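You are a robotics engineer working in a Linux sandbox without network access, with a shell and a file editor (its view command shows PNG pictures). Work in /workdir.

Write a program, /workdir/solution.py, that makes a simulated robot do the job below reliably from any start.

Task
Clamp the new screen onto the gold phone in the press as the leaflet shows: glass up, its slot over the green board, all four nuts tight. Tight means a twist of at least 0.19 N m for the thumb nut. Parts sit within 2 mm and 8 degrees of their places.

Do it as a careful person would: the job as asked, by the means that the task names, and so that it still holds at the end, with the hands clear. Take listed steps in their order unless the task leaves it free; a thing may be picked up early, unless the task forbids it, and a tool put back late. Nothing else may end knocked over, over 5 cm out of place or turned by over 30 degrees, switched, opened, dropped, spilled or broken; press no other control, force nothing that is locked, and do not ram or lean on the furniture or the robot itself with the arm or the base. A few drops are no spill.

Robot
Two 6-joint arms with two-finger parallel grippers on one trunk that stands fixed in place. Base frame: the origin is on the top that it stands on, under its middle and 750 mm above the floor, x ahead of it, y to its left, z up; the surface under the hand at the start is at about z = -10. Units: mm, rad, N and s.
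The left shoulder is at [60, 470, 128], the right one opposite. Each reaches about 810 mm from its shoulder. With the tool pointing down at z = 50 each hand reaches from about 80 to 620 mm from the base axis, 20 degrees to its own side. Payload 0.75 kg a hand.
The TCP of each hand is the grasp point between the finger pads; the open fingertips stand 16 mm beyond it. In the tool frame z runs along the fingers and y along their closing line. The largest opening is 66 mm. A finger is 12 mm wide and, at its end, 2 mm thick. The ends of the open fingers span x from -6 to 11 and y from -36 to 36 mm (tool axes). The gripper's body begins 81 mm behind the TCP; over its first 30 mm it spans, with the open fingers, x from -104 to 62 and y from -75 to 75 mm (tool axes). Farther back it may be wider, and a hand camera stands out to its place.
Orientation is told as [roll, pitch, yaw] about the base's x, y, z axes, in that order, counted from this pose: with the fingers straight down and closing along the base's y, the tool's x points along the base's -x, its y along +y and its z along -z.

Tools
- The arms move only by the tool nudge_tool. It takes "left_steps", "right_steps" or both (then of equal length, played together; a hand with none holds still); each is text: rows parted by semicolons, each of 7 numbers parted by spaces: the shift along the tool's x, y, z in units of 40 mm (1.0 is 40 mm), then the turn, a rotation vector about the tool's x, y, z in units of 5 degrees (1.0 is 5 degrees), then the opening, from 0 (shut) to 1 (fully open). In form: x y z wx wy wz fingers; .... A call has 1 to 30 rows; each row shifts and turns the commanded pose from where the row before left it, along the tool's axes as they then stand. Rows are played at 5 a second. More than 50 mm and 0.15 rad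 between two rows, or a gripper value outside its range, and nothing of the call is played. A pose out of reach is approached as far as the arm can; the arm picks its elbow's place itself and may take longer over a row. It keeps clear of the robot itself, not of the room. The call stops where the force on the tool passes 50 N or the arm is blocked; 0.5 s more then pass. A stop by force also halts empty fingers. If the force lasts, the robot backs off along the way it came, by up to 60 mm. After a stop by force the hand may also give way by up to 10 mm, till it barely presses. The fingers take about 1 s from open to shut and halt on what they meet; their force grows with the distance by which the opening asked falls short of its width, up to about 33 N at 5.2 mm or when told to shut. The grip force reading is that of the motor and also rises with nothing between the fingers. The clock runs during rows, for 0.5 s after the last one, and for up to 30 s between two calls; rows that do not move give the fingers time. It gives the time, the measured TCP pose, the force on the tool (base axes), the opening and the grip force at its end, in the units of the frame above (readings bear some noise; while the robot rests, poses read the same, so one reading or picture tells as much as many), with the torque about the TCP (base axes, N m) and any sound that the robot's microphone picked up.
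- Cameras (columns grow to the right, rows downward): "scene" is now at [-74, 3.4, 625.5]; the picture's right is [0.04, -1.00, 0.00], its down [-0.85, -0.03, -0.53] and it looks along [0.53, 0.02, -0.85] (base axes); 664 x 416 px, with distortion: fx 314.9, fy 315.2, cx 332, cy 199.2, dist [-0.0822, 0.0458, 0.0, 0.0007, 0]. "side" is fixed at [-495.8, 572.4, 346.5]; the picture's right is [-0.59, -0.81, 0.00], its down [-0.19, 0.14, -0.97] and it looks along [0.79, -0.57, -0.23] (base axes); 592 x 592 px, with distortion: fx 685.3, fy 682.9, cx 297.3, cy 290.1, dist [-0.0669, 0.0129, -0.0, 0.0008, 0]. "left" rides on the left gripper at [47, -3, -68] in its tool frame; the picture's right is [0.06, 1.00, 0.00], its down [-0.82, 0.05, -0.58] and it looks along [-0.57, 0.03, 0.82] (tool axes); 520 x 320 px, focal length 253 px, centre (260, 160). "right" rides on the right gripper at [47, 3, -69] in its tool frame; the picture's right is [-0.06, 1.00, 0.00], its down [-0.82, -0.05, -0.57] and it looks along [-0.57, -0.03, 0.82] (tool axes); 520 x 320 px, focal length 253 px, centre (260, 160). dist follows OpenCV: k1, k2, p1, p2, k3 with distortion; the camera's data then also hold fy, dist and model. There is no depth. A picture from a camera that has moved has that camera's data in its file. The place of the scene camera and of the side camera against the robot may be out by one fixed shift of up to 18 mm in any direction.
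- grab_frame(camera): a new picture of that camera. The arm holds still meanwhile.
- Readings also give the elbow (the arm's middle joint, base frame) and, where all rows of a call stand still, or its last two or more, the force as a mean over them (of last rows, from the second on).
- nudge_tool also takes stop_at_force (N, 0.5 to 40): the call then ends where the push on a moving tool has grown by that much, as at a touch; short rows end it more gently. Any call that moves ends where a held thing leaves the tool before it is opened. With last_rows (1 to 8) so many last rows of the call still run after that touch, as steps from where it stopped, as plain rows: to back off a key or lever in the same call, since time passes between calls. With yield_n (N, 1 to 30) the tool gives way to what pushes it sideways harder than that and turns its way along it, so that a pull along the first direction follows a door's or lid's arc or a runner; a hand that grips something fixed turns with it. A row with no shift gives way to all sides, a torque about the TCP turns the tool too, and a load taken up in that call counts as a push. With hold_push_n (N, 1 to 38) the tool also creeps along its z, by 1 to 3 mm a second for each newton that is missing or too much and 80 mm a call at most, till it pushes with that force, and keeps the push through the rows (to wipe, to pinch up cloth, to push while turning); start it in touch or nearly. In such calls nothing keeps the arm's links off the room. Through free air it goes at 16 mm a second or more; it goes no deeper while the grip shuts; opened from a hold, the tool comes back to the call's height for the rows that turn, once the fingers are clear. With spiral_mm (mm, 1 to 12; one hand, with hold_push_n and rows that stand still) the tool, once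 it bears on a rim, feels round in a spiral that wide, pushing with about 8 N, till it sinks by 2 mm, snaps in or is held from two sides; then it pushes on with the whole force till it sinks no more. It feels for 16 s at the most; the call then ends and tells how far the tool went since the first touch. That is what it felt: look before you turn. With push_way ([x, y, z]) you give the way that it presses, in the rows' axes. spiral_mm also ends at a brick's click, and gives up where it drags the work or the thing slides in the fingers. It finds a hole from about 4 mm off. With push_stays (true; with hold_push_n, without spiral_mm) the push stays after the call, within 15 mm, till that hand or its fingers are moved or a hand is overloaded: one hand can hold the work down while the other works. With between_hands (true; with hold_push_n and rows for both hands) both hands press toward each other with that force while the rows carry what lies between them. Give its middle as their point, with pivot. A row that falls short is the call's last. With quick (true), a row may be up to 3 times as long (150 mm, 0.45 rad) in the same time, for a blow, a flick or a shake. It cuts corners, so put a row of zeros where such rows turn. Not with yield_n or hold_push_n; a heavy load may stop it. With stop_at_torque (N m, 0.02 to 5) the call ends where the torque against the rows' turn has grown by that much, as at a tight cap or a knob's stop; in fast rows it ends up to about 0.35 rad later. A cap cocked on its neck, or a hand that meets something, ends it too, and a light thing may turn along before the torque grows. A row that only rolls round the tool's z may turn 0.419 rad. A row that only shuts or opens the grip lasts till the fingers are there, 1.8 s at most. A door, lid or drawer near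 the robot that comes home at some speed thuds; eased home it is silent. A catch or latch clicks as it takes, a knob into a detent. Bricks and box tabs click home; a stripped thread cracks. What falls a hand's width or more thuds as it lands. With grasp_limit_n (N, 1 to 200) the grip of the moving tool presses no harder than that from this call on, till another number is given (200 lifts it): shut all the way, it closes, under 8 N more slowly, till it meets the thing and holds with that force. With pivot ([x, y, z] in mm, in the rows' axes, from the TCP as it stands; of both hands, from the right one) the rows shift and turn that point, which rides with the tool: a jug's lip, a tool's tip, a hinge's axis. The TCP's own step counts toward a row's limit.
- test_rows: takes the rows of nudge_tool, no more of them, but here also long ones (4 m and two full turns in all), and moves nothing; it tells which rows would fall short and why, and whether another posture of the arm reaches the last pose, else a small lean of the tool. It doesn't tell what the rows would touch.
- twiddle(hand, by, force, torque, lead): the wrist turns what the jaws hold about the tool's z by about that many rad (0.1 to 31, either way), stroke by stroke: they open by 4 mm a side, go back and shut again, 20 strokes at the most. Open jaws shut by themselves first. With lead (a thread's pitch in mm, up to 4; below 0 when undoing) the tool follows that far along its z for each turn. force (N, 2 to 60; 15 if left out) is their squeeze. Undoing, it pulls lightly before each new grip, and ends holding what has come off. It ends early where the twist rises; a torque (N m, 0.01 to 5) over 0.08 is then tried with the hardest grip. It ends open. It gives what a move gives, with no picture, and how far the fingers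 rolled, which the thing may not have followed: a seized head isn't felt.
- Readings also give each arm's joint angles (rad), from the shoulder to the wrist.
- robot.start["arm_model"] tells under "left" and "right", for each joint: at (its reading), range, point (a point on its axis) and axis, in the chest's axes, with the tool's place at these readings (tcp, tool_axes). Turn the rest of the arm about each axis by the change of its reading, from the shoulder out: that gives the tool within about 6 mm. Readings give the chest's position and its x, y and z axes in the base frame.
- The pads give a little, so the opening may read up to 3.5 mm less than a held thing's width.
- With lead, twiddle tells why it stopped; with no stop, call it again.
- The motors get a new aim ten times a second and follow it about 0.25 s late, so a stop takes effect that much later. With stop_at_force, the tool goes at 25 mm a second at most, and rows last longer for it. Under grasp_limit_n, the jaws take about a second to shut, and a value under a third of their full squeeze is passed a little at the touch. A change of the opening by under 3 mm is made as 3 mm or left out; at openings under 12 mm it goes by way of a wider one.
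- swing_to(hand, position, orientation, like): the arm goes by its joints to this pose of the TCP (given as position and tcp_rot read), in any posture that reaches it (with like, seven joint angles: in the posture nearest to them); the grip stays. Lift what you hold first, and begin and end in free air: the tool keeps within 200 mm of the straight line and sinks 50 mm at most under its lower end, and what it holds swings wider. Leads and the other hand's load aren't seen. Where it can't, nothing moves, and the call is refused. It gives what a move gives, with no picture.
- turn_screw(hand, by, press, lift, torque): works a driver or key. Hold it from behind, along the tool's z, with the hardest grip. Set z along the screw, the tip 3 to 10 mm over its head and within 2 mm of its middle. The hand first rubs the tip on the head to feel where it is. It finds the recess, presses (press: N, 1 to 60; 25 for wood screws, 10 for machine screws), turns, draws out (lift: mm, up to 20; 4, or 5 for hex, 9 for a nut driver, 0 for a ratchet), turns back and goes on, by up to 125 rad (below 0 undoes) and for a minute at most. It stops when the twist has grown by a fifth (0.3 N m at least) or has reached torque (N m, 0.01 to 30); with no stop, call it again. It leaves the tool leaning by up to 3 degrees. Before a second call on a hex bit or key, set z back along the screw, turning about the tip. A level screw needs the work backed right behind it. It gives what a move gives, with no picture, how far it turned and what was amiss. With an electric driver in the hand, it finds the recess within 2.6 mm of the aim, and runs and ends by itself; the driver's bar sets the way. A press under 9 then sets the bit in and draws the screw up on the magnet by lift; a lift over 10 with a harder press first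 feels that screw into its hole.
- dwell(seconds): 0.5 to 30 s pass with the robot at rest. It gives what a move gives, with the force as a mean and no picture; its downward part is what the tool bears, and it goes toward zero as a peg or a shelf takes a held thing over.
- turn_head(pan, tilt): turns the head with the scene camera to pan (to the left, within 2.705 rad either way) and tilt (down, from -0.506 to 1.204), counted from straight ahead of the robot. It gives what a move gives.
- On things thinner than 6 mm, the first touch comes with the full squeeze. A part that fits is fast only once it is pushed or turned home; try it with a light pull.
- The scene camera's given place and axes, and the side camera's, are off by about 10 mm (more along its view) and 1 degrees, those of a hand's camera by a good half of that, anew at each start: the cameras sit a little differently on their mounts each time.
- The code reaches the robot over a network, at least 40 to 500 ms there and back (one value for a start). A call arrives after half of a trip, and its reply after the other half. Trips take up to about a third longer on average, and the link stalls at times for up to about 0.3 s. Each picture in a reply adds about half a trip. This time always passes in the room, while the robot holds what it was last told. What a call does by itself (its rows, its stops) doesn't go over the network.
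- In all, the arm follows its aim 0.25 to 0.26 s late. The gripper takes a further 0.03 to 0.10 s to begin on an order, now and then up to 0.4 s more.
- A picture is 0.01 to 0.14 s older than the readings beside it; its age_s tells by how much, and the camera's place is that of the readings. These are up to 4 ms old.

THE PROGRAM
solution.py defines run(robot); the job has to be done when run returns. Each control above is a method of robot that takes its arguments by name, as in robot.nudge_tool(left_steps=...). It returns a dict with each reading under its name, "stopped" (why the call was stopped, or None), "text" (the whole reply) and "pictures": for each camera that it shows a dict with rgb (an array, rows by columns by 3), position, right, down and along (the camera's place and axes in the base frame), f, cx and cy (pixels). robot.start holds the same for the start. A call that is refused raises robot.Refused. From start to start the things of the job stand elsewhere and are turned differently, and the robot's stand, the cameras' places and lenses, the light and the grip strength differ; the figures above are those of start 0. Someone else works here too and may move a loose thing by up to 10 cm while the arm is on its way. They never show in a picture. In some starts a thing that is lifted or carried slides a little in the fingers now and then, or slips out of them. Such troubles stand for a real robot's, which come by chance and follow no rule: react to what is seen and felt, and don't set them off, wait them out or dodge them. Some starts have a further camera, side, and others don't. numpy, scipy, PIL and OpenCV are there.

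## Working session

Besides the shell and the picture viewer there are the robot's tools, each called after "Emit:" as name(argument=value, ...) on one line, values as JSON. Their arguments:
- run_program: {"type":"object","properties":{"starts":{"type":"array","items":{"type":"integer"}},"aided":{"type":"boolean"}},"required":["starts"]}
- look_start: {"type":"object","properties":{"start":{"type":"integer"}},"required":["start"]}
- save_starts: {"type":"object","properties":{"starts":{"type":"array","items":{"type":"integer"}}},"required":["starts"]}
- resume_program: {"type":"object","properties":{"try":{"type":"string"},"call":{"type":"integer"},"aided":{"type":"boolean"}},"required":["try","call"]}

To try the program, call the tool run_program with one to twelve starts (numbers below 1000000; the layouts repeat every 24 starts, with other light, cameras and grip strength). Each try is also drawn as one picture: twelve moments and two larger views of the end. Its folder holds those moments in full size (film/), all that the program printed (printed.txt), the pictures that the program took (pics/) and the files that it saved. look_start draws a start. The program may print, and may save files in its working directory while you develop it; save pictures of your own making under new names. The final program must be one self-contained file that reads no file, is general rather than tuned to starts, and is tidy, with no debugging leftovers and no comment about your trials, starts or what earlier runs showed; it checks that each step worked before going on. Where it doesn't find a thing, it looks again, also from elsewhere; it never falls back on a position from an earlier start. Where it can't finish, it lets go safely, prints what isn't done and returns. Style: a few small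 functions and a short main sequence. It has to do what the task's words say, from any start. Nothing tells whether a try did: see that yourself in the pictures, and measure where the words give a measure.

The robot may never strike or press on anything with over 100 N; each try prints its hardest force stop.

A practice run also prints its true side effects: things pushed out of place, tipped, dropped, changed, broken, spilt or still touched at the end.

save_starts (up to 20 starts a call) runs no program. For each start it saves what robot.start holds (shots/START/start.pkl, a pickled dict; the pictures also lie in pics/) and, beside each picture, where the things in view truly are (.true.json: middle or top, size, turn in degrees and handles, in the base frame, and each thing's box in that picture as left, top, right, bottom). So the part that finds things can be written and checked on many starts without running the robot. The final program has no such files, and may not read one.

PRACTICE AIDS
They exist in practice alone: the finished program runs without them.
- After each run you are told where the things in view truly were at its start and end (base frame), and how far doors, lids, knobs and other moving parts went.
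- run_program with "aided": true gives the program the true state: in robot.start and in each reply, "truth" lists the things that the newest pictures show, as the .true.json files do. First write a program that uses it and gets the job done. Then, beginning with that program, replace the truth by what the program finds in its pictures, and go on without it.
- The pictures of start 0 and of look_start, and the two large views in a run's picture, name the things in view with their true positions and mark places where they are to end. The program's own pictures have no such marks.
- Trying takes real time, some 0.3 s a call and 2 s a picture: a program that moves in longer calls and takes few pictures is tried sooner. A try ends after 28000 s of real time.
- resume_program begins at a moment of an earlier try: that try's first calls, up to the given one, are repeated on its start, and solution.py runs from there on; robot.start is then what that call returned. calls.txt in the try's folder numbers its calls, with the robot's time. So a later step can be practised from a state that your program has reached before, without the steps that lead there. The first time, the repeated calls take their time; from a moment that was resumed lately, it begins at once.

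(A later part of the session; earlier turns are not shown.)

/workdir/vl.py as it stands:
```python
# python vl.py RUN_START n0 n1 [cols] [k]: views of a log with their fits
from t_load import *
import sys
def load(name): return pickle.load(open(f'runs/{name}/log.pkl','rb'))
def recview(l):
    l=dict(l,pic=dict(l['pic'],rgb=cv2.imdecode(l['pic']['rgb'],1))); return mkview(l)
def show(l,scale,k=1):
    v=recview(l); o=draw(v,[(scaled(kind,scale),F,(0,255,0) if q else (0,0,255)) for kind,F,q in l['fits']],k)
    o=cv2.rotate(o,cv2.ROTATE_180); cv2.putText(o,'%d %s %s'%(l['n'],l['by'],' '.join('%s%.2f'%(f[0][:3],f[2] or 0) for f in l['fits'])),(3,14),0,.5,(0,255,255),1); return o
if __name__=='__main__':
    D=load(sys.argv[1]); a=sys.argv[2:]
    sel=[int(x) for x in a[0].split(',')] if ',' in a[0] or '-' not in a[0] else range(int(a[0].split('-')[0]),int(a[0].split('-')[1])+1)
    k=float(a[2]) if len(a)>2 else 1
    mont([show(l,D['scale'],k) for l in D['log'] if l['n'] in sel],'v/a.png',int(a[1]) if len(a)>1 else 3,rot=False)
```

Emit:
run_program(starts=[25,28,29,30,31,32,33,34,35,36,42,46])

```text
start 25: the program ran to its end; ended at 2697 s after 1869 calls; force stops 0; side effects: none; picture: runs/042_start25/film.png
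truly, at the start (base frame, mm): press base middle [211.0, -217.0, 37.0], turned 5.0 degrees; brass peg middle [361.0, 48.0, 25.0], turned 147.0 degrees; brass peg middle [370.0, -60.0, 19.0], turned -156.0 degrees; brass peg middle [335.0, -34.0, 19.0], turned -43.0 degrees; brass peg middle [406.0, -243.0, 19.0], turned 1.0 degrees; brass peg middle [349.0, -206.0, 19.0], turned -97.0 degrees; brass peg middle [297.0, 102.0, 19.0], turned 158.0 degrees; gold phone middle [317.0, -346.0, 4.0], turned -14.0 degrees; new screen middle [339.0, -448.0, 12.0], turned 0.0 degrees; blue rubber pad middle [177.0, -592.0, 3.0], turned 63.0 degrees; pressure plate middle [518.0, -446.0, 5.0], turned 12.0 degrees; red clamp bar middle [462.0, -123.0, 5.0], turned -149.0 degrees; red clamp bar middle [468.0, -323.0, 5.0], turned 32.0 degrees; yellow washer middle [461.0, 6.0, 3.0], turned -158.0 degrees; yellow washer middle [144.0, 42.0, 3.0], turned -31.0 degrees; yellow washer middle [368.0, 46.0, 3.0], turned -106.0 degrees
truly, at the end (base frame, mm): press base middle [213.0, -216.0, 37.0], turned 6.0 degrees; brass peg middle [165.0, -259.0, 23.0], turned 51.0 degrees; brass peg middle [261.0, -173.0, 23.0], turned -129.0 degrees; brass peg middle [284.0, -208.0, 23.0], turned -50.0 degrees; brass peg middle [156.0, -183.0, 23.0], turned 7.0 degrees; brass peg middle [141.0, -223.0, 23.0], turned -75.0 degrees; brass peg middle [268.0, -248.0, 23.0], turned -9.0 degrees; gold phone middle [212.0, -216.0, 22.0], turned 5.0 degrees; new screen middle [212.0, -216.0, 27.0], turned 5.0 degrees; blue rubber pad middle [211.0, -216.0, 31.0], turned -175.0 degrees; pressure plate middle [212.0, -216.0, 40.0], turned 5.0 degrees; red clamp bar middle [179.0, -218.0, 50.0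], turned -174.0 degrees; red clamp bar middle [245.0, -211.0, 50.0], turned -173.0 degrees; yellow washer middle [186.0, -268.0, 59.0], turned 72.0 degrees; yellow washer middle [174.0, -169.0, 59.0], turned -16.0 degrees; yellow washer middle [251.0, -261.0, 59.0], turned -63.0 degrees
1799 (row 1: the arm would meet the robot's body; short by 6.0 mm and 0.017 rad)
   !! note 1800  (row 2: the arm would meet the robot's body; short by 13.0 mm and 0.0 rad)
   !! note 1801 1 (row 1: the arm would meet the robot's body; short by 0.0 mm and 0.0 rad)
1801 the hand does not bear on the press.
   !! note 1811 row 25: the arm would meet the robot's body; short by 6.0 mm and 0.035 rad)
   !! note 1812 (row 1: the arm would meet the robot's body; short by 5.0 mm and 0.017 rad)
   !! note 1813 row 2: the arm would meet the robot's body; short by 15.0 mm and 0.017 rad)
   !! note 1814 1 (row 1: the arm would meet the robot's body; short by 0.0 mm and 0.0 rad)
1814 the hand does not bear on the press.
   !! note 1824 row 25: the arm would meet the robot's body; short by 7.0 mm and 0.052 rad)
   !! note 1825 1 (row 1: the arm would meet the robot's body; short by 4.0 mm and 0.0 rad)
   !! note 1826  (row 2: the arm would meet the robot's body; short by 16.0 mm and 0.0 rad)
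   !! note 1827 1 (row 1: the arm would meet the robot's body; short by 0.0 mm and 0.0 rad)
1827 the hand does not bear on the press.
   !! note 1837 row 25: the arm would meet the robot's body; short by 7.0 mm and 0.052 rad)
   !! note 1838 (row 1: the arm would meet the robot's body; short by 5.0 mm and 0.017 rad)
   !! note 1839 row 2: the arm would meet the robot's body; short by 16.0 mm and 0.017 rad)
   !! note 1840 1 (row 1: the arm would meet the robot's body; short by 0.0 mm and 0.0 rad)
1840 the hand does not bear on the press.
   !! note 1850 row 25: the arm would meet the robot's body; short by 7.0 mm and 0.052 rad)
   !! note 1851 (row 1: the arm would meet the robot's body; short by 5.0 mm and 0.017 rad)
   !! note 1852  (row 2: the arm would meet the robot's body; short by 15.0 mm and 0.0 rad)
   !! note 1853 1 (row 1: the arm would meet the robot's body; short by 0.0 mm and 0.0 rad)
1853 the hand does not bear on the press.
   !! note 1863 row 25: the arm would meet the robot's body; short by 8.0 mm and 0.052 rad)
   !! note 1864 1 (row 1: the arm would meet the robot's body; short by 3.0 mm and 0.0 rad)
   !! note 1865  (row 2: the arm would meet the robot's body; short by 15.0 mm and 0.0 rad)
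   !! note 1866 1 (row 1: the arm would meet the robot's body; short by 0.0 mm and 0.0 rad)
1866 the hand does not bear on the press.
Stopping, since a step failed again and again.
Not done: the nuts are not all tight.
end: fitted 20 call 1869 t 3993 cpu 257 pa1.8 wa1.5 nu2.1

start 28: the program ran to its end; ended at 2208 s after 1551 calls; force stops 0; side effects: none; picture: runs/042_start28/film.png
truly, at the start (base frame, mm): press base middle [245.0, -78.0, 29.0], turned -95.0 degrees; brass peg middle [429.0, 153.0, 10.0], turned -156.0 degrees; brass peg middle [128.0, 207.0, 10.0], turned -93.0 degrees; brass peg middle [332.0, 102.0, 10.0], turned 103.0 degrees; brass peg middle [100.0, 74.0, 10.0], turned 91.0 degrees; brass peg middle [369.0, 1.0, 10.0], turned -179.0 degrees; brass peg middle [322.0, 151.0, 10.0], turned -160.0 degrees; gold phone middle [325.0, -245.0, -5.0], turned -27.0 degrees; new screen middle [126.0, -258.0, 3.0], turned -3.0 degrees; blue rubber pad middle [210.0, -558.0, -6.0], turned -91.0 degrees; pressure plate middle [408.0, -482.0, -4.0], turned -1.0 degrees; red clamp bar middle [365.0, -105.0, -4.0], turned -8.0 degrees; red clamp bar middle [64.0, -112.0, -4.0], turned 65.0 degrees; yellow washer middle [295.0, 245.0, -6.0], turned -149.0 degrees; yellow washer middle [432.0, -66.0, -6.0], turned -31.0 degrees; yellow washer middle [93.0, 13.0, -6.0], turned 161.0 degrees
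truly, at the end (base frame, mm): press base middle [242.0, -85.0, 29.0], turned -97.0 degrees; brass peg middle [198.0, -132.0, 14.0], turned -53.0 degrees; brass peg middle [250.0, -14.0, 14.0], turned -85.0 degrees; brass peg middle [286.0, -37.0, 14.0], turned 96.0 degrees; brass peg middle [233.0, -156.0, 14.0], turned 69.0 degrees; brass peg middle [273.0, -141.0, 14.0], turned 173.0 degrees; brass peg middle [210.0, -28.0, 14.0], turned 130.0 degrees; gold phone middle [242.0, -86.0, 12.0], turned 83.0 degrees; new screen middle [242.0, -85.0, 18.0], turned 83.0 degrees; blue rubber pad middle [241.0, -84.0, 22.0], turned -97.0 degrees; pressure plate middle [243.0, -87.0, 30.0], turned 83.0 degrees; red clamp bar middle [238.0, -118.0, 41.0], turned -97.0 degrees; red clamp bar middle [245.0, -53.0, 41.0], turned 83.0 degrees; yellow washer middle [196.0, -47.0, 49.0], turned -121.0 degrees; yellow washer middle [288.0, -124.0, 49.0], turned -78.0 degrees; yellow washer middle [295.0, -59.0, 49.0], turned -28.0 degrees
455 no grasp takes a pad to its place.
   498 pad [ 203. -556.] q0.90 right (0, -35) cost 11.6 RELAY [ 305. -245.]
841 the washer is not in the hand.
905 the washer is not in the hand.
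1472 a nut is not where it was.
The screen is clamped and all four nuts are tight.
end: fitted 20 call 1551 t 4202 cpu 187 pa1.8 pl1.5 wa1.2 T3.0 T1.6 T0.2 T1.8 T2.4 T0.2 T0.2 T1.0

start 29: the program ran to its end; ended at 2300 s after 1557 calls; force stops 0; side effects: none; picture: runs/042_start29/film.png
truly, at the start (base frame, mm): press base middle [168.0, -61.0, 29.0], turned -109.0 degrees; brass peg middle [325.0, 94.0, 12.0], turned 51.0 degrees; brass peg middle [145.0, 133.0, 12.0], turned -81.0 degrees; brass peg middle [282.0, 250.0, 12.0], turned -31.0 degrees; brass peg middle [345.0, 59.0, 12.0], turned -115.0 degrees; brass peg middle [111.0, 272.0, 12.0], turned -16.0 degrees; brass peg middle [331.0, 203.0, 12.0], turned -160.0 degrees; gold phone middle [240.0, -216.0, -1.0], turned -5.0 degrees; new screen middle [242.0, -334.0, 7.0], turned -5.0 degrees; blue rubber pad middle [344.0, -465.0, -2.0], turned 47.0 degrees; pressure plate middle [519.0, -427.0, 0.0], turned -152.0 degrees; red clamp bar middle [43.0, -221.0, 0.0], turned 142.0 degrees; red clamp bar middle [380.0, -245.0, 0.0], turned -167.0 degrees; yellow washer middle [363.0, 163.0, -2.0], turned 100.0 degrees; yellow washer middle [296.0, -26.0, -2.0], turned 39.0 degrees; yellow washer middle [420.0, 183.0, -2.0], turned 132.0 degrees
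truly, at the end (base frame, mm): press base middle [166.0, -57.0, 29.0], turned -107.0 degrees; brass peg middle [184.0, -112.0, 16.0], turned -3.0 degrees; brass peg middle [212.0, -22.0, 16.0], turned -89.0 degrees; brass peg middle [147.0, -119.0, 16.0], turned -72.0 degrees; brass peg middle [147.0, -2.0, 16.0], turned 178.0 degrees; brass peg middle [63.0, -73.0, 1.0], turned 18.0 degrees; brass peg middle [184.0, 5.0, 16.0], turned -180.0 degrees; gold phone middle [166.0, -57.0, 15.0], turned 73.0 degrees; new screen middle [166.0, -57.0, 19.0], turned 73.0 degrees; blue rubber pad middle [166.0, -57.0, 23.0], turned 73.0 degrees; pressure plate middle [166.0, -58.0, 31.0], turned -107.0 degrees; red clamp bar middle [157.0, -84.0, 40.0], turned -107.0 degrees; red clamp bar middle [175.0, -28.0, 40.0], turned 73.0 degrees; yellow washer middle [132.0, -16.0, 48.0], turned 137.0 degrees; yellow washer middle [201.0, -97.0, 48.0], turned 142.0 degrees; yellow washer middle [115.0, -71.0, 48.0], turned 150.0 degrees
418 the screen lies too far off in the hand.
441 the screen is not under the hand.
602 the plate does not lie on its seat.
930 the nut is not under the hand.
  STOCK 1554 20 -> 19
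Not done: a peg is not in its place.
end: fitted 19 call 1557 t 4378 cpu 170 pl2.3 wa1.5 T4.9 T5.9 T0.2 T4.2 T3.5 T0.2 T0.2 T0.2

start 30: the program ran to its end; ended at 3230 s after 1922 calls; force stops 0; side effects: none; picture: runs/042_start30/film.png
truly, at the start (base frame, mm): press base middle [258.0, -45.0, 32.0], turned 5.0 degrees; brass peg middle [322.0, 207.0, 15.0], turned 165.0 degrees; brass peg middle [407.0, -41.0, 15.0], turned -118.0 degrees; brass peg middle [419.0, 301.0, 15.0], turned 149.0 degrees; brass peg middle [371.0, 32.0, 15.0], turned 150.0 degrees; brass peg middle [476.0, -90.0, 15.0], turned 154.0 degrees; brass peg middle [338.0, 65.0, 15.0], turned 84.0 degrees; gold phone middle [175.0, -193.0, 2.0], turned -139.0 degrees; new screen middle [235.0, -317.0, 11.0], turned 3.0 degrees; blue rubber pad middle [308.0, -542.0, 1.0], turned 59.0 degrees; pressure plate middle [415.0, -454.0, 3.0], turned 100.0 degrees; red clamp bar middle [415.0, -167.0, 3.0], turned -1.0 degrees; red clamp bar middle [468.0, -302.0, 3.0], turned -113.0 degrees; yellow washer middle [173.0, 237.0, 1.0], turned -22.0 degrees; yellow washer middle [410.0, 178.0, 1.0], turned -94.0 degrees; yellow washer middle [401.0, 112.0, 1.0], turned -142.0 degrees
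truly, at the end (base frame, mm): press base middle [259.0, -35.0, 32.0], turned -1.0 degrees; brass peg middle [212.0, 1.0, 20.0], turned 44.0 degrees; brass peg middle [324.0, -36.0, 19.0], turned -80.0 degrees; brass peg middle [214.0, -73.0, 24.0], turned 135.0 degrees; brass peg middle [306.0, -1.0, 20.0], turned 11.0 degrees; brass peg middle [306.0, -72.0, 20.0], turned -78.0 degrees; brass peg middle [193.0, -34.0, 19.0], turned 75.0 degrees; gold phone middle [258.0, -34.0, 18.0], turned 179.0 degrees; new screen middle [260.0, -38.0, 22.0], turned -1.0 degrees; blue rubber pad middle [258.0, -39.0, 26.0], turned 1.0 degrees; pressure plate middle [256.0, -37.0, 34.0], turned 178.0 degrees; red clamp bar middle [230.0, -35.0, 43.0], turned -1.0 degrees; red clamp bar middle [288.0, -36.0, 43.0], turned -1.0 degrees; yellow washer middle [230.0, 10.0, 51.0], turned -53.0 degrees; yellow washer middle [289.0, 9.0, 51.0], turned 155.0 degrees; yellow washer middle [228.0, -81.0, 51.0], turned -167.0 degrees
206 the peg has turned in the fingers.
   329 toppled peg [ 279. -122.] q0.51 right (-0.15, 0) cost 5.3 RELAY [375. -19.]
523 the pad is not in the hand.
587 the pad is not in the hand.
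651 the pad is not in the hand.
715 the pad is not in the hand.
779 the pad is not in the hand.
843 the pad is not in the hand.
1765 a nut is not where it was.
The screen is clamped and all four nuts are tight.
end: fitted 20 call 1922 t 7135 cpu 315 sc1.8 pa1.3 pl1.8 T9.1 T11.1 T2.0 T3.5 T2.4 T4.6 T1.6 T9.8 T9.2 T0.7 T0.7 T0.5

start 31: the program ran to its end; ended at 3239 s after 2800 calls; force stops 0; side effects: none; picture: runs/042_start31/film.png
truly, at the start (base frame, mm): press base middle [275.0, -86.0, 37.0], turned -98.0 degrees; brass peg middle [132.0, -196.0, 18.0], turned 50.0 degrees; brass peg middle [169.0, 45.0, 18.0], turned 120.0 degrees; brass peg middle [357.0, 94.0, 18.0], turned -45.0 degrees; brass peg middle [400.0, 111.0, 18.0], turned 163.0 degrees; brass peg middle [142.0, 114.0, 18.0], turned 112.0 degrees; brass peg middle [354.0, -223.0, 18.0], turned 138.0 degrees; gold phone middle [40.0, -139.0, 4.0], turned -83.0 degrees; new screen middle [206.0, -330.0, 12.0], turned 6.0 degrees; blue rubber pad middle [248.0, -496.0, 3.0], turned 109.0 degrees; pressure plate middle [516.0, -495.0, 5.0], turned -145.0 degrees; red clamp bar middle [381.0, -95.0, 5.0], turned -6.0 degrees; red clamp bar middle [408.0, -281.0, 5.0], turned -1.0 degrees; yellow washer middle [219.0, -232.0, 3.0], turned 89.0 degrees; yellow washer middle [92.0, 190.0, 3.0], turned 60.0 degrees; yellow washer middle [289.0, 221.0, 3.0], turned -103.0 degrees
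truly, at the end (base frame, mm): press base middle [271.0, -88.0, 37.0], turned -101.0 degrees; brass peg middle [284.0, -18.0, 22.0], turned 23.0 degrees; brass peg middle [298.0, -146.0, 22.0], turned 93.0 degrees; brass peg middle [244.0, -30.0, 22.0], turned -117.0 degrees; brass peg middle [318.0, -44.0, 22.0], turned 141.0 degrees; brass peg middle [224.0, -131.0, 22.0], turned -66.0 degrees; brass peg middle [257.0, -158.0, 22.0], turned 148.0 degrees; gold phone middle [271.0, -87.0, 21.0], turned -101.0 degrees; new screen middle [271.0, -88.0, 26.0], turned -100.0 degrees; blue rubber pad middle [272.0, -87.0, 30.0], turned -101.0 degrees; pressure plate middle [270.0, -89.0, 38.0], turned -101.0 degrees; red clamp bar middle [277.0, -57.0, 49.0], turned -101.0 degrees; red clamp bar middle [265.0, -120.0, 49.0], turned -101.0 degrees; yellow washer middle [313.0, -129.0, 57.0], turned 13.0 degrees; yellow washer middle [228.0, -47.0, 57.0], turned 143.0 degrees; yellow washer middle [325.0, -66.0, 57.0], turned -76.0 degrees
231 the peg does not lie on its seat.
800 no grasp takes a peg to its place.
1694 the press is not where it was.
   1747 toppled peg [163. -71.] q0.71 right (0, 0) cost 1.8 RELAY [ 165.  -195.7]
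1753 the peg is not under the hand.
The screen is clamped and all four nuts are tight.
end: fitted 20 call 2800 t 5753 cpu 323 pa1.3 pl2.9 ba2.1 wa1.6 wa2.2 T4.2 T6.1 T0.8 T3.2 T2.9 T0.2 T0.2 T0.2

start 32: the program ran to its end; ended at 2557 s after 1546 calls; force stops 0; side effects: none; picture: runs/042_start32/film.png
truly, at the start (base frame, mm): press base middle [288.0, -22.0, 31.0], turned -91.0 degrees; brass peg middle [474.0, 194.0, 14.0], turned 121.0 degrees; brass peg middle [404.0, -67.0, 14.0], turned 38.0 degrees; brass peg middle [180.0, -59.0, 14.0], turned 40.0 degrees; brass peg middle [148.0, 68.0, 14.0], turned -78.0 degrees; brass peg middle [351.0, 161.0, 14.0], turned -115.0 degrees; brass peg middle [355.0, 103.0, 14.0], turned -170.0 degrees; gold phone middle [350.0, -178.0, 1.0], turned -13.0 degrees; new screen middle [224.0, -317.0, 9.0], turned 36.0 degrees; blue rubber pad middle [259.0, -457.0, 0.0], turned 161.0 degrees; pressure plate middle [485.0, -408.0, 1.0], turned -52.0 degrees; red clamp bar middle [417.0, 8.0, 1.0], turned -135.0 degrees; red clamp bar middle [84.0, -138.0, 1.0], turned 151.0 degrees; yellow washer middle [338.0, -253.0, 0.0], turned -33.0 degrees; yellow washer middle [359.0, 317.0, 0.0], turned -115.0 degrees; yellow washer middle [445.0, 153.0, 0.0], turned 160.0 degrees
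truly, at the end (base frame, mm): press base middle [271.0, -18.0, 31.0], turned -118.0 degrees; brass peg middle [218.0, -44.0, 18.0], turned -132.0 degrees; brass peg middle [241.0, -76.0, 17.0], turned 20.0 degrees; brass peg middle [279.0, -76.0, 17.0], turned -13.0 degrees; brass peg middle [323.0, 8.0, 18.0], turned -107.0 degrees; brass peg middle [307.0, 41.0, 22.0], turned -166.0 degrees; brass peg middle [262.0, 39.0, 18.0], turned 77.0 degrees; gold phone middle [271.0, -18.0, 16.0], turned 61.0 degrees; new screen middle [271.0, -15.0, 21.0], turned 62.0 degrees; blue rubber pad middle [271.0, -16.0, 25.0], turned -118.0 degrees; pressure plate middle [271.0, -17.0, 32.0], turned 62.0 degrees; red clamp bar middle [284.0, 7.0, 41.0], turned -118.0 degrees; red clamp bar middle [257.0, -44.0, 42.0], turned 62.0 degrees; yellow washer middle [297.0, -66.0, 49.0], turned -107.0 degrees; yellow washer middle [244.0, 28.0, 49.0], turned -109.0 degrees; yellow washer middle [218.0, -23.0, 49.0], turned 177.0 degrees
384 the pad is not under the hand.
492 the plate does not lie on its seat.
   !! stopped 512  row 9 (right hand): the held thing left the tool; the commanded pose is now the
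   !! note 512 heard: thud
512 the right arm was stopped: stopped in row 9 (right hand): the held thing left the tool; the commanded pose is now the measured one.
   !! stopped 987  row 6 (right hand): the held thing left the tool; the commanded pose is now the
987 the fingers lost a nut.
1255 a nut is not where it was.
1461 a nut is not where it was.
The screen is clamped and all four nuts are tight.
end: fitted 20 call 1546 t 6506 cpu 166 pa1.8 T12.2 T13.5 T12.6 T9.9 T0.8 T0.2 T0.9

start 33: the program ran to its end; ended at 1986 s after 1341 calls; force stops 0; side effects: none; picture: runs/042_start33/film.png
truly, at the start (base frame, mm): press base middle [263.0, -115.0, 33.0], turned -92.0 degrees; brass peg middle [182.0, 129.0, 14.0], turned 165.0 degrees; brass peg middle [427.0, 139.0, 14.0], turned -117.0 degrees; brass peg middle [101.0, 29.0, 14.0], turned -163.0 degrees; brass peg middle [160.0, 93.0, 14.0], turned -137.0 degrees; brass peg middle [399.0, 32.0, 14.0], turned -15.0 degrees; brass peg middle [361.0, -121.0, 14.0], turned 4.0 degrees; gold phone middle [357.0, -282.0, -1.0], turned 128.0 degrees; new screen middle [158.0, -283.0, 6.0], turned 9.0 degrees; blue rubber pad middle [273.0, -496.0, -2.0], turned -17.0 degrees; pressure plate middle [430.0, -539.0, 0.0], turned -143.0 degrees; red clamp bar middle [446.0, -346.0, 0.0], turned 179.0 degrees; red clamp bar middle [410.0, -64.0, 0.0], turned -72.0 degrees; yellow washer middle [108.0, 114.0, -2.0], turned 114.0 degrees; yellow washer middle [378.0, 207.0, -2.0], turned -59.0 degrees; yellow washer middle [446.0, 192.0, -2.0], turned -122.0 degrees
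truly, at the end (base frame, mm): press base middle [262.0, -118.0, 33.0], turned -94.0 degrees; brass peg middle [218.0, -170.0, 19.0], turned -138.0 degrees; brass peg middle [225.0, -61.0, 20.0], turned 162.0 degrees; brass peg middle [298.0, -174.0, 19.0], turned 98.0 degrees; brass peg middle [266.0, -43.0, 19.0], turned -108.0 degrees; brass peg middle [305.0, -67.0, 19.0], turned -15.0 degrees; brass peg middle [257.0, -192.0, 18.0], turned -82.0 degrees; gold phone middle [263.0, -119.0, 16.0], turned -94.0 degrees; new screen middle [259.0, -115.0, 22.0], turned -93.0 degrees; blue rubber pad middle [260.0, -115.0, 26.0], turned 87.0 degrees; pressure plate middle [260.0, -117.0, 35.0], turned -93.0 degrees; red clamp bar middle [259.0, -151.0, 46.0], turned 86.0 degrees; red clamp bar middle [263.0, -84.0, 46.0], turned -94.0 degrees; yellow washer middle [315.0, -88.0, 54.0], turned 15.0 degrees; yellow washer middle [212.0, -82.0, 54.0], turned -26.0 degrees; yellow washer middle [209.0, -148.0, 54.0], turned -128.0 degrees
  STOCK 1338 20 -> 19
Not done: a peg is not in its place.
end: fitted 19 call 1341 t 4595 cpu 118 ph1.7 sc1.4 T3.7 T4.0 T0.7 T2.5 T2.8 T0.8 T0.6 T0.3

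start 34: the program ran to its end; ended at 2202 s after 1381 calls; force stops 0; side effects: none; picture: runs/042_start34/film.png
truly, at the start (base frame, mm): press base middle [287.0, 31.0, 31.0], turned -85.0 degrees; brass peg middle [304.0, 224.0, 14.0], turned 170.0 degrees; brass peg middle [167.0, 130.0, 14.0], turned 42.0 degrees; brass peg middle [148.0, -57.0, 14.0], turned -174.0 degrees; brass peg middle [442.0, 164.0, 14.0], turned 46.0 degrees; brass peg middle [199.0, -3.0, 14.0], turned -155.0 degrees; brass peg middle [322.0, 335.0, 14.0], turned -109.0 degrees; gold phone middle [235.0, -147.0, 0.0], turned -4.0 degrees; new screen middle [405.0, -193.0, 9.0], turned 26.0 degrees; blue rubber pad middle [168.0, -331.0, -1.0], turned 26.0 degrees; pressure plate middle [487.0, -346.0, 1.0], turned -153.0 degrees; red clamp bar middle [400.0, 73.0, 1.0], turned 40.0 degrees; red clamp bar middle [381.0, -107.0, 1.0], turned 78.0 degrees; yellow washer middle [384.0, 212.0, -1.0], turned 4.0 degrees; yellow washer middle [59.0, 304.0, -1.0], turned -68.0 degrees; yellow washer middle [158.0, -18.0, -1.0], turned -59.0 degrees
truly, at the end (base frame, mm): press base middle [280.0, 17.0, 31.0], turned -97.0 degrees; brass peg middle [240.0, -26.0, 17.0], turned -46.0 degrees; brass peg middle [288.0, 82.0, 17.0], turned 38.0 degrees; brass peg middle [272.0, -48.0, 17.0], turned 129.0 degrees; brass peg middle [319.0, 61.0, 17.0], turned 37.0 degrees; brass peg middle [308.0, -34.0, 17.0], turned -109.0 degrees; brass peg middle [251.0, 69.0, 17.0], turned -175.0 degrees; gold phone middle [280.0, 17.0, 16.0], turned 83.0 degrees; new screen middle [280.0, 17.0, 21.0], turned 83.0 degrees; blue rubber pad middle [280.0, 17.0, 25.0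], turned -97.0 degrees; pressure plate middle [280.0, 16.0, 32.0], turned -97.0 degrees; red clamp bar middle [283.0, 46.0, 42.0], turned 83.0 degrees; red clamp bar middle [277.0, -12.0, 42.0], turned 83.0 degrees; yellow washer middle [238.0, 52.0, 49.0], turned 21.0 degrees; yellow washer middle [322.0, -17.0, 49.0], turned 113.0 degrees; yellow washer middle [231.0, -6.0, 49.0], turned -142.0 degrees
923 a nut is not where it was.
1224 a nut is not where it was.
The screen is clamped and all four nuts are tight.
end: fitted 20 call 1381 t 4528 cpu 119 wa1.3 T6.8 T6.9 T8.4 T6.2 T0.2 T0.2 T0.2

start 35: the program ran to its end; ended at 2790 s after 1577 calls; force stops 0; side effects: none; picture: runs/042_start35/film.png
truly, at the start (base frame, mm): press base middle [286.0, -55.0, 34.0], turned -96.0 degrees; brass peg middle [372.0, 201.0, 17.0], turned 140.0 degrees; brass peg middle [434.0, 183.0, 17.0], turned 23.0 degrees; brass peg middle [361.0, 324.0, 17.0], turned -31.0 degrees; brass peg middle [421.0, 240.0, 17.0], turned 142.0 degrees; brass peg middle [167.0, -65.0, 17.0], turned 153.0 degrees; brass peg middle [360.0, 274.0, 17.0], turned 95.0 degrees; gold phone middle [288.0, -218.0, 3.0], turned 174.0 degrees; new screen middle [363.0, -332.0, 11.0], turned -13.0 degrees; blue rubber pad middle [236.0, -452.0, 2.0], turned -129.0 degrees; pressure plate middle [521.0, -481.0, 4.0], turned 35.0 degrees; red clamp bar middle [134.0, -165.0, 4.0], turned 156.0 degrees; red clamp bar middle [425.0, -146.0, 4.0], turned 161.0 degrees; yellow washer middle [395.0, -233.0, 2.0], turned 33.0 degrees; yellow washer middle [392.0, -38.0, 2.0], turned 37.0 degrees; yellow washer middle [444.0, 29.0, 2.0], turned 151.0 degrees
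truly, at the end (base frame, mm): press base middle [284.0, -58.0, 34.0], turned -97.0 degrees; brass peg middle [293.0, 8.0, 21.0], turned 118.0 degrees; brass peg middle [256.0, -5.0, 21.0], turned -61.0 degrees; brass peg middle [243.0, -101.0, 21.0], turned -90.0 degrees; brass peg middle [325.0, -14.0, 21.0], turned 127.0 degrees; brass peg middle [276.0, -124.0, 21.0], turned 131.0 degrees; brass peg middle [313.0, -111.0, 21.0], turned -175.0 degrees; gold phone middle [284.0, -58.0, 19.0], turned -97.0 degrees; new screen middle [284.0, -57.0, 24.0], turned -97.0 degrees; blue rubber pad middle [285.0, -57.0, 28.0], turned -97.0 degrees; pressure plate middle [284.0, -57.0, 36.0], turned -98.0 degrees; red clamp bar middle [281.0, -87.0, 45.0], turned 82.0 degrees; red clamp bar middle [288.0, -27.0, 45.0], turned 83.0 degrees; yellow washer middle [327.0, -94.0, 53.0], turned -2.0 degrees; yellow washer middle [335.0, -33.0, 53.0], turned -153.0 degrees; yellow washer middle [235.0, -81.0, 53.0], turned 81.0 degrees
375 the pad is not in the hand.
450 the pad is not in the hand.
526 the pad is not in the hand.
602 the pad is not in the hand.
676 the pad is not in the hand.
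The screen is clamped and all four nuts are tight.
end: fitted 20 call 1577 t 4851 cpu 223 pa1.6 pl2.8 wa1.4 T4.3 T5.7 T0.2 T3.7 T4.2 T0.2 T0.2 T0.2

start 36: the program ran to its end; ended at 4809 s after 4307 calls; force stops 1, the hardest at 60 N; side effects: none; picture: runs/042_start36/film.png
truly, at the start (base frame, mm): press base middle [254.0, -18.0, 31.0], turned -90.0 degrees; brass peg middle [302.0, 374.0, 12.0], turned -161.0 degrees; brass peg middle [324.0, 211.0, 12.0], turned -137.0 degrees; brass peg middle [112.0, 212.0, 12.0], turned 175.0 degrees; brass peg middle [269.0, 341.0, 12.0], turned 164.0 degrees; brass peg middle [312.0, 93.0, 12.0], turned 161.0 degrees; brass peg middle [144.0, 16.0, 12.0], turned 93.0 degrees; gold phone middle [65.0, -163.0, -3.0], turned -126.0 degrees; new screen middle [236.0, -192.0, 5.0], turned -9.0 degrees; blue rubber pad middle [326.0, -425.0, -4.0], turned 86.0 degrees; pressure plate middle [516.0, -262.0, -2.0], turned -56.0 degrees; red clamp bar middle [413.0, -25.0, -2.0], turned -106.0 degrees; red clamp bar middle [379.0, -216.0, -2.0], turned 6.0 degrees; yellow washer middle [387.0, 153.0, -4.0], turned -165.0 degrees; yellow washer middle [93.0, -35.0, -4.0], turned -74.0 degrees; yellow washer middle [331.0, 137.0, -4.0], turned -38.0 degrees
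truly, at the end (base frame, mm): press base middle [255.0, -25.0, 31.0], turned -87.0 degrees; brass peg middle [252.0, 48.0, 16.0], turned -132.0 degrees; brass peg middle [258.0, -98.0, 16.0], turned -40.0 degrees; brass peg middle [98.0, -30.0, -1.0], turned 43.0 degrees; brass peg middle [296.0, -77.0, 16.0], turned 86.0 degrees; brass peg middle [291.0, 29.0, 16.0], turned 6.0 degrees; brass peg middle [215.0, 26.0, 16.0], turned -1.0 degrees; gold phone middle [65.0, -163.0, -3.0], turned -126.0 degrees; new screen middle [236.0, -192.0, 5.0], turned -9.0 degrees; blue rubber pad middle [326.0, -425.0, -4.0], turned 86.0 degrees; pressure plate middle [516.0, -262.0, -2.0], turned -56.0 degrees; red clamp bar middle [413.0, -25.0, -2.0], turned -106.0 degrees; red clamp bar middle [379.0, -216.0, -2.0], turned 6.0 degrees; yellow washer middle [387.0, 153.0, -4.0], turned -165.0 degrees; yellow washer middle [86.0, -41.0, -4.0], turned -70.0 degrees; yellow washer middle [331.0, 137.0, -4.0], turned -38.0 degrees
300 the peg does not lie on its seat.
  STOCK 305 5 -> 0
   378 toppled peg [262.  41.] q0.76 left (0, 0) cost 4.6 RELAY [114.9  15.1]
466 the fingers do not get round the peg.
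531 the peg lies too far off in the hand.
606 the peg lies too far off in the hand.
   685 toppled peg [211. -74.] q0.74 right (-0.3, 0) cost 11.9 RELAY [375.   48.7]
   806 toppled peg [198.  42.] q0.70 left (0, 0) cost 8.2 RELAY [108.7  35. ]
   !! stopped 816  row 4 (left hand): the force on the tool passed its limit at 60 N (the readings
818 the fingers do not get round the peg.
   860 toppled peg [278. -59.] q0.69 right (-0.3, 0) cost 12.6 RELAY [114.9  19.9]
960 the peg has turned in the fingers.
   1077 toppled peg [129.  -1.] q0.67 left (0, 0) cost 3.6 RELAY [375.   48.7]
   1445 toppled peg [198.  37.] q0.76 right (0, 0) cost 8.3 RELAY [ 445.  -118.7]
1515 the fingers do not get round the peg.
   1596 toppled peg [281.  -4.] q0.75 left (-0.15, 0) cost 16.6 RELAY [114.9  19.9]
1608 the fingers do not get round the peg.
   1645 toppled peg [304. -30.] q0.76 right (0, 0) cost 12.3 RELAY [114.9  19.9]
1693 the peg is not under the hand.
   1764 toppled peg [166. -12.] q0.75 right (-0.15, 0) cost 3.1 RELAY [114.9  19.9]
   2139 toppled peg [121.  42.] q0.58 right (0, 0) cost 2.9 RELAY [ 130.  -231.3]
   2337 toppled peg [278.  -4.] q0.72 left (0, 0) cost 6.2 RELAY [375.   48.7]
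2605 no grasp takes a peg to its place.
2819 no grasp takes a peg to its place.
3022 no grasp takes a peg to its place.
3226 no grasp takes a peg to its place.
3461 no grasp takes a peg to its place.
   3565 toppled peg [254. 414.] q0.28 left (-0.15, 0) cost 5.2 RELAY [130.  -21.3]
3767 no grasp takes a peg to its place.
   3868 toppled peg [254. 414.] q0.28 left (-0.15, 0) cost 5.2 RELAY [130.  -21.3]
4069 no grasp takes a peg to its place.
4304 no grasp takes a peg to its place.
Stopping, since a step failed again and again.
Not done: a peg is not in its place; a phone is not in its place; a screen is not in its place; a pad is not in its place; a plate is not in its place; a bar is not in its place; a washer is not in its place; a nut is not in its place; the nuts are not all tight.
end: fitted 5 call 4307 t 5085 cpu 1281 pe2.2 pe2.2 pe2.4 pe2.8

start 42: the program ran to its end; ended at 3401 s after 2347 calls; force stops 0; side effects: none; picture: runs/042_start42/film.png
truly, at the start (base frame, mm): press base middle [301.0, -6.0, 29.0], turned -94.0 degrees; brass peg middle [197.0, 16.0, 12.0], turned -109.0 degrees; brass peg middle [393.0, 119.0, 12.0], turned -128.0 degrees; brass peg middle [397.0, 183.0, 12.0], turned -22.0 degrees; brass peg middle [414.0, 37.0, 12.0], turned 122.0 degrees; brass peg middle [111.0, -113.0, 12.0], turned -22.0 degrees; brass peg middle [359.0, 229.0, 12.0], turned -145.0 degrees; gold phone middle [261.0, -157.0, -1.0], turned 3.0 degrees; new screen middle [322.0, -271.0, 7.0], turned 23.0 degrees; blue rubber pad middle [349.0, -463.0, -2.0], turned 71.0 degrees; pressure plate middle [489.0, -351.0, 0.0], turned -48.0 degrees; red clamp bar middle [423.0, -49.0, 0.0], turned 13.0 degrees; red clamp bar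 middle [138.0, -255.0, 0.0], turned 34.0 degrees; yellow washer middle [369.0, -144.0, -2.0], turned 76.0 degrees; yellow washer middle [439.0, 163.0, -2.0], turned -15.0 degrees; yellow washer middle [276.0, 355.0, -2.0], turned 168.0 degrees
truly, at the end (base frame, mm): press base middle [307.0, -15.0, 29.0], turned -94.0 degrees; brass peg middle [303.0, -82.0, 17.0], turned -139.0 degrees; brass peg middle [312.0, 52.0, 18.0], turned -139.0 degrees; brass peg middle [345.0, 31.0, 16.0], turned -18.0 degrees; brass peg middle [269.0, -61.0, 16.0], turned -49.0 degrees; brass peg middle [275.0, 35.0, 16.0], turned 131.0 degrees; gold phone middle [307.0, -16.0, 14.0], turned 88.0 degrees; new screen middle [307.0, -12.0, 19.0], turned 86.0 degrees; blue rubber pad middle [307.0, -12.0, 23.0], turned 86.0 degrees; pressure plate middle [307.0, -15.0, 31.0], turned 86.0 degrees; red clamp bar middle [308.0, 15.0, 41.0], turned -94.0 degrees; red clamp bar middle [305.0, -45.0, 41.0], turned -94.0 degrees; yellow washer middle [351.0, -48.0, 48.0], turned 23.0 degrees; yellow washer middle [262.0, 18.0, 48.0], turned 21.0 degrees; yellow washer middle [260.0, -42.0, 48.0], turned -161.0 degrees; yellow washer middle [355.0, 12.0, 48.0], turned 5.0 degrees
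300 the peg has turned in the fingers.
389 the peg has turned in the fingers.
   536 toppled peg [197.  -5.] q0.76 right (0, 0) cost 1.2 RELAY [165.  -89.3]
542 the peg is not under the hand.
   1031 toppled peg [208.  63.] q0.56 right (0, 0) cost 2.7 RELAY [165.  -89.3]
1265 the pad is not in the hand.
1369 the plate lies too far off in the hand.
1423 the plate lies too far off in the hand.
   !! stopped 1887  row 7 (left hand): the held thing left the tool; the commanded pose is now the 
1887 the fingers lost a nut.
The screen is clamped and all four nuts are tight.
end: fitted 20 call 2347 t 5596 cpu 320 sc1.9 T8.8 T7.0 T0.2 T9.2 T6.2 T0.2 T0.2 T0.2

start 46: the program ran to its end; ended at 2213 s after 1502 calls; force stops 0; side effects: none; picture: runs/042_start46/film.png
truly, at the start (base frame, mm): press base middle [294.0, 11.0, 30.0], turned -89.0 degrees; brass peg middle [400.0, 225.0, 11.0], turned -20.0 degrees; brass peg middle [403.0, 71.0, 11.0], turned -173.0 degrees; brass peg middle [92.0, 57.0, 11.0], turned -168.0 degrees; brass peg middle [179.0, 26.0, 11.0], turned 28.0 degrees; brass peg middle [88.0, 232.0, 11.0], turned -135.0 degrees; brass peg middle [357.0, 337.0, 11.0], turned 118.0 degrees; gold phone middle [158.0, -182.0, -4.0], turned -106.0 degrees; new screen middle [330.0, -265.0, 4.0], turned -21.0 degrees; blue rubber pad middle [267.0, -418.0, -5.0], turned 66.0 degrees; pressure plate middle [561.0, -345.0, -3.0], turned -119.0 degrees; red clamp bar middle [440.0, -6.0, -3.0], turned 0.0 degrees; red clamp bar middle [454.0, -198.0, -3.0], turned -11.0 degrees; yellow washer middle [181.0, 158.0, -5.0], turned 93.0 degrees; yellow washer middle [371.0, -130.0, -5.0], turned -120.0 degrees; yellow washer middle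 [334.0, 285.0, -5.0], turned 168.0 degrees
truly, at the end (base frame, mm): press base middle [295.0, 12.0, 30.0], turned -89.0 degrees; brass peg middle [293.0, 85.0, 15.0], turned -45.0 degrees; brass peg middle [256.0, -42.0, 15.0], turned 10.0 degrees; brass peg middle [334.0, -41.0, 15.0], turned 89.0 degrees; brass peg middle [296.0, -62.0, 15.0], turned -5.0 degrees; brass peg middle [332.0, 65.0, 15.0], turned -104.0 degrees; brass peg middle [255.0, 64.0, 15.0], turned 28.0 degrees; gold phone middle [295.0, 11.0, 13.0], turned -89.0 degrees; new screen middle [293.0, 13.0, 19.0], turned -89.0 degrees; blue rubber pad middle [294.0, 12.0, 23.0], turned 91.0 degrees; pressure plate middle [294.0, 12.0, 32.0], turned -90.0 degrees; red clamp bar middle [294.0, 45.0, 42.0], turned -90.0 degrees; red clamp bar middle [295.0, -21.0, 42.0], turned -89.0 degrees; yellow washer middle [346.0, 46.0, 50.0], turned 165.0 degrees; yellow washer middle [346.0, -20.0, 50.0], turned -162.0 degrees; yellow washer middle [243.0, 45.0, 51.0], turned 162.0 degrees
453 the pad is not under the hand.
   547 pad [ 221. -501.] q0.95 right (0.45, 0) cost 5.9 RELAY [130.   0.]
The screen is clamped and all four nuts are tight.
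end: fitted 20 call 1502 t 4469 cpu 134 wa1.6 T12.7 T8.2 T0.3 T12.9 T9.2 T0.3 T0.2 T0.6
```

```bash
cd /workdir
cat tt t35.py vm.py; ./tt 042_start36 280 306
```

```text
#!/bin/bash
# ./tt RUN a b : trace lines of calls a..b
awk -v a=$2 -v b=$3 '{n=$1+0; if ($1=="!!") n=$3+0; if ($1=="TROUBLE"||$1=="slid?") n=$2+0; if (n>0) c=n; if (c>=a && c<=b) print}' /workdir/runs/$1/trace.txt | sed 's/  */ /g' | cut -c1-140
# python t35.py RUN a b cols: rectified top views of the press over time
from vl import *
D=load(sys.argv[1]); a,b=int(sys.argv[2]),int(sys.argv[3]); s=D['scale']; P=None; out=[]; z=float(sys.argv[5]) if len(sys.argv)>5 else 30
for l in D['log']:
    for k,F,q in l['fits']:
        if k=='press' and q: P=F
    if P is not None and a<=l['n']<=b:
        v=recview(l); F=P@pose((0,0,z*s))
        if (v.read(v.free,v.pixels(apply(F,block(range(-70,71,20),range(-50,51,20),0))))>.9).mean()>.3:
            X,Y=np.meshgrid(np.arange(-95,95,1.),np.arange(70,-70,-1.))
            im=np.uint8(np.clip(v.read(v.rgb,v.pixels(apply(F,np.stack([X,Y,0*X],-1)*s)))-12,0,255))[...,::-1].copy()
            cv2.putText(im,'%d %s'%(l['n'],l['by'][:7]),(2,12),0,.45,(0,255,255),1); out.append(im)
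mont(out,'v/a.png',int(sys.argv[4]),rot=False)
# python vm.py cols k RUN:n,n RUN:n,n : views of several logs
from vl import *
out=[]
for a in sys.argv[3:]:
    r,ns=a.split(':'); D=load(r); sel=[]
    for x in ns.split(','): sel+=list(range(int(x.split('-')[0]),int(x.split('-')[-1])+1))
    out+=[show(l,D['scale'],float(sys.argv[2])) for l in D['log'] if l['n'] in sel]
mont(out,'v/a.png',int(sys.argv[1]),rot=False)
 280 trim [ 0.6 -0.5] moved [-0.2 0.3]
 282 trim [ 0.5 -0.4] moved [ 1.3 -0.1]
 283 lower z30.5 [ 0.9 -2. 3.8 -0.5 -0.3 0.1] F [ 1. -2. 2.1]
 284 lower z28.5 [ 1. -2.8 4.8 -0.7 -0.4 0. ] F [ 0.7 -1.2 3.4]
 285 lower z26.5 [ 0.6 -2.6 5.2 -0.7 -0.3 0. ] F [-1.1 1.1 2.9]
 286 lower z21.4 [0.1 0. 4.6 0.1 0.1 0. ] F [-1.2 1.8 4.9]
 287 lower z19.4 [ 0.1 -0.1 4.5 0.1 0.1 0. ] F [ 0.3 -3.5 6.5]
 288 load 0.80 0.80 0.84 [ -5.3 1.2 -19.1] pitch 7.3
 290 grip 12.2 3.8
 291 grip 24.3 0.0
 292 move z86.0 [ 1.9 -2.2 5.9 -1. -0.6 -0.2] F [-3. 9. -1.4]
 293 grip 65.7 0.0
 294 refit press 0.86 [ 1.4 -0.6 -0.1 0. 0. 0.8] z-0.5
 294 refit peg 0.00 [0. 0. 0. 0. 0. 0.] z4.7
 295 move z129.9 [-0.5 2.7 0.2 0.1 0.2 0.2] F [ 8.2 -16. 3.9]
 296 refit press 0.79 [-0.9 0.8 -0.1 -0.2 -0. 0.1] z-0.7
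 296 refit peg 0.00 [0. 0. 0. 0. 0. 0.] z4.7
 297 move z129.9 [ 0.9 -1.2 0.9 -0. -0.2 -0. ] F [-4.4 16.8 -4.1]
 298 refit press 0.87 [-0.2 0.2 0.2 0.2 0. 0. ] z-0.5
 298 refit peg 0.00 [0. 0. 0. 0. 0. 0.] z4.7
 299 move z129.9 [-2. -2.4 1.3 -0.4 0. -0.1] F [-2.1 1.8 0.9]
 300 refit press 0.87 [-0.1 -0.2 0.1 0. -0. 0.1] z-0.4
 300 refit peg 0.00 [0. 0. 0. 0. 0. 0.] z4.8
 TROUBLE 300 confirm
Setback: the peg does not lie on its seat.
 301 grip 65.7 0.0
 302 move z131.1 [ 0.8 -0.3 0.1 -0.1 -0. 0.1] F [-1.4 -0.7 2.1]
 303 move z190.0 [-4. 2.1 1. -1. -0.2 -0.1] F [ 5. -2.1 1.9]
 304 move z199.6 [ 1.4 -1.3 -8.4 -1.2 -0.2 0.2] F [ -4.8 -11.8 -4.8]
 305 refit press 0.91 [-0. -0. 0. -0. 0. 0.] z0.1
 305 refit peg 0.00 [0. 0. 0. 0. 0. 0.] z5.4
 305 refit peg 0.00 [0. 0. 0. 0. 0. 0.] z5.4
 305 refit peg 0.00 [0. 0. 0. 0. 0. 0.] z5.4
 305 refit peg 0.00 [0. 0. 0. 0. 0. 0.] z5.4
 305 refit peg 0.00 [0. 0. 0. 0. 0. 0.] z5.4
 305 refit peg 0.00 [0. 0. 0. 0. 0. 0.] z5.4
 305 refit phone 0.00 [0. 0. 0. 0. 0. 0.] z15.0
 305 refit phone 0.00 [0. 0. 0. 0. 0. 0.] z15.0
 305 refit phone 0.00 [0. 0. 0. 0. 0. 0.] z15.0
 305 refit screen 0.00 [0. 0. 0. 0. 0. 0.] z26.0
 305 refit screen 0.00 [0. 0. 0. 0. 0. 0.] z11.0
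 305 refit screen 0.00 [ 0. 0. 0. 0. 0. -0.] z26.0
 305 refit bar 0.62 [ 0.8 0.9 -0.6 0. -0. -4.5] z-0.6
 305 refit bar 0.00 [ 0. 0. 0. 0. 0. -0.] z0.0
 305 refit bar 0.00 [0. 0. 0. 0. 0. 0.] z0.0
 305 refit tray 0.97 [-0.5 -0.4 0.3 0. 0. -1.3] z0.3
 305 refit tray 0.56 [ 3.9 0.1 0.2 -0. -0. 3.3] z0.2
 305 refit tray 0.00 [0. 0. 0. 0. 0. 0.] z0.0
 305 refit plate 0.71 [-1. -3.3 -5. 0. 0.1 0.2] z10.0
 305 refit plate 0.00 [0. 0. 0. 0. 0. 0.] z15.0
 305 refit plate 0.58 [-1.2 2.6 -3.4 -0. 0.1 0.3] z11.6
 305 refit plate 0.00 [ 0. 0. 0. 0. 0. -0.] z15.3
 305 refit nut 0.96 [-0.7 0.8 -0.1 -0. 0. 0.7] z-0.1
 305 refit nut 0.00 [0. 0. 0. 0. 0. 0.] z15.0
 305 refit nut 0.00 [0. 0. 0. 0. 0. 0.] z15.0
 305 refit nut 0.00 [0. 0. 0. 0. 0. 0.] z15.0
 305 refit nut 0.00 [0. 0. 0. 0. 0. 0.] z15.0
 305 refit nut 0.00 [0. 0. 0. 0. 0. 0.] z0.0
 305 refit nut 0.00 [0. 0. 0. 0. 0. 0.] z15.0
 305 refit nut 0.00 [0. 0. 0. 0. 0. 0.] z15.0
 305 refit peg 0.00 [0. 0. 0. 0. 0. 0.] z15.0
 305 refit peg 0.57 [ 0.7 -0.5 3.1 0. 0.1 -0.7] z18.2
 305 refit peg 0.00 [0. 0. 0. 0. 0. 0.] z15.0
 305 refit peg 0.65 [ 1.1 -0.8 1.1 -0. -0. -0.1] z16.2
 305 refit peg 0.67 [-0.2 0.3 -0.6 -0. -0.1 -0.3] z14.4
 305 refit peg 0.00 [0. 0. 0. 0. 0. 0.] z15.0
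 305 refit peg 0.66 [-1.2 1.2 -3.4 0. 0.1 0.7] z-3.4
 305 refit peg 0.00 [0. 0. 0. 0. 0. 0.] z15.0
 305 refit washer 1.00 [-0.5 -0.1 0.7 0. 0. -0.1] z0.7
 305 refit washer 1.00 [-0.1 -0.5 0.2 0. -0. 0.1] z0.2
 305 refit washer 0.97 [-0.2 0.1 0.4 0. -0. 0.2] z0.4
 305 refit washer 1.00 [-0.1 -1.1 0.1 0. -0. -0.1] z0.1
 305 refit washer 0.00 [0. 0. 0. 0. 0. 0.] z15.0
 305 refit washer 0.00 [0. 0. 0. 0. 0. 0.] z15.0
 305 refit washer 0.00 [0. 0. 0. 0. 0. 0.] z15.0
 305 refit washer 0.00 [0. 0. 0. 0. 0. 0.] z15.0
 305 refit toppled peg 0.81 [-0.7 -0.9 -0.6 0. -0. -0.1] z14.5
 305 refit toppled peg 0.81 [ 0.7 0.9 0.2 -4.6 2.6 -0.5] z15.2
 305 refit toppled peg 0.81 [-0.5 1.7 -0.6 -3.3 -0.1 1.3] z14.4
 305 refit toppled peg 0.77 [-0.8 -0.2 1.4 -2.6 0.4 3.7] z16.4
 305 refit toppled peg 0.87 [-0.4 -0.5 0.5 -2.9 0.9 0.6] z15.5
 305 refit toppled peg 0.00 [0. 0. 0. 0. 0. 0.] z15.0
 305 refit toppled peg 0.00 [0. 0. 0. 0. 0. 0.] z0.0
 305 refit toppled peg 0.63 [ 0.8 0.5 0.2 -1.6 1.3 0.2] z15.3
 305 refit toppled peg 0.58 [ 0.6 0.9 0.5 -2.9 1.9 0.7] z15.5
 305 refit toppled peg 0.79 [-0.1 -0.2 0.3 -1.5 0.8 -1.2] z15.3
 305 refit toppled peg 0.60 [-0.9 1.5 0.8 -3.1 -0.1 0.9] z15.8
 305 refit toppled peg 0.67 [-0.8 0.4 2.1 -2. 0.4 3.6] z17.1
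 305 refit toppled peg 0.71 [-0.9 -2.9 1. 1.7 -0.5 2.6] z16.0
 305 refit toppled peg 0.00 [0. 0. 0. 0. 0. 0.] z15.0
 305 refit toppled peg 0.59 [-0.9 -0.1 1.3 0.2 -3.7 -2.6] z1.3
 305 refit toppled peg 0.00 [ 0. 0. 0. 0. 0. -0.] z15.0
 STOCK 305 5 -> 0
step 0 peg call 305 t 564
 306 grip 66.1 0.0
```

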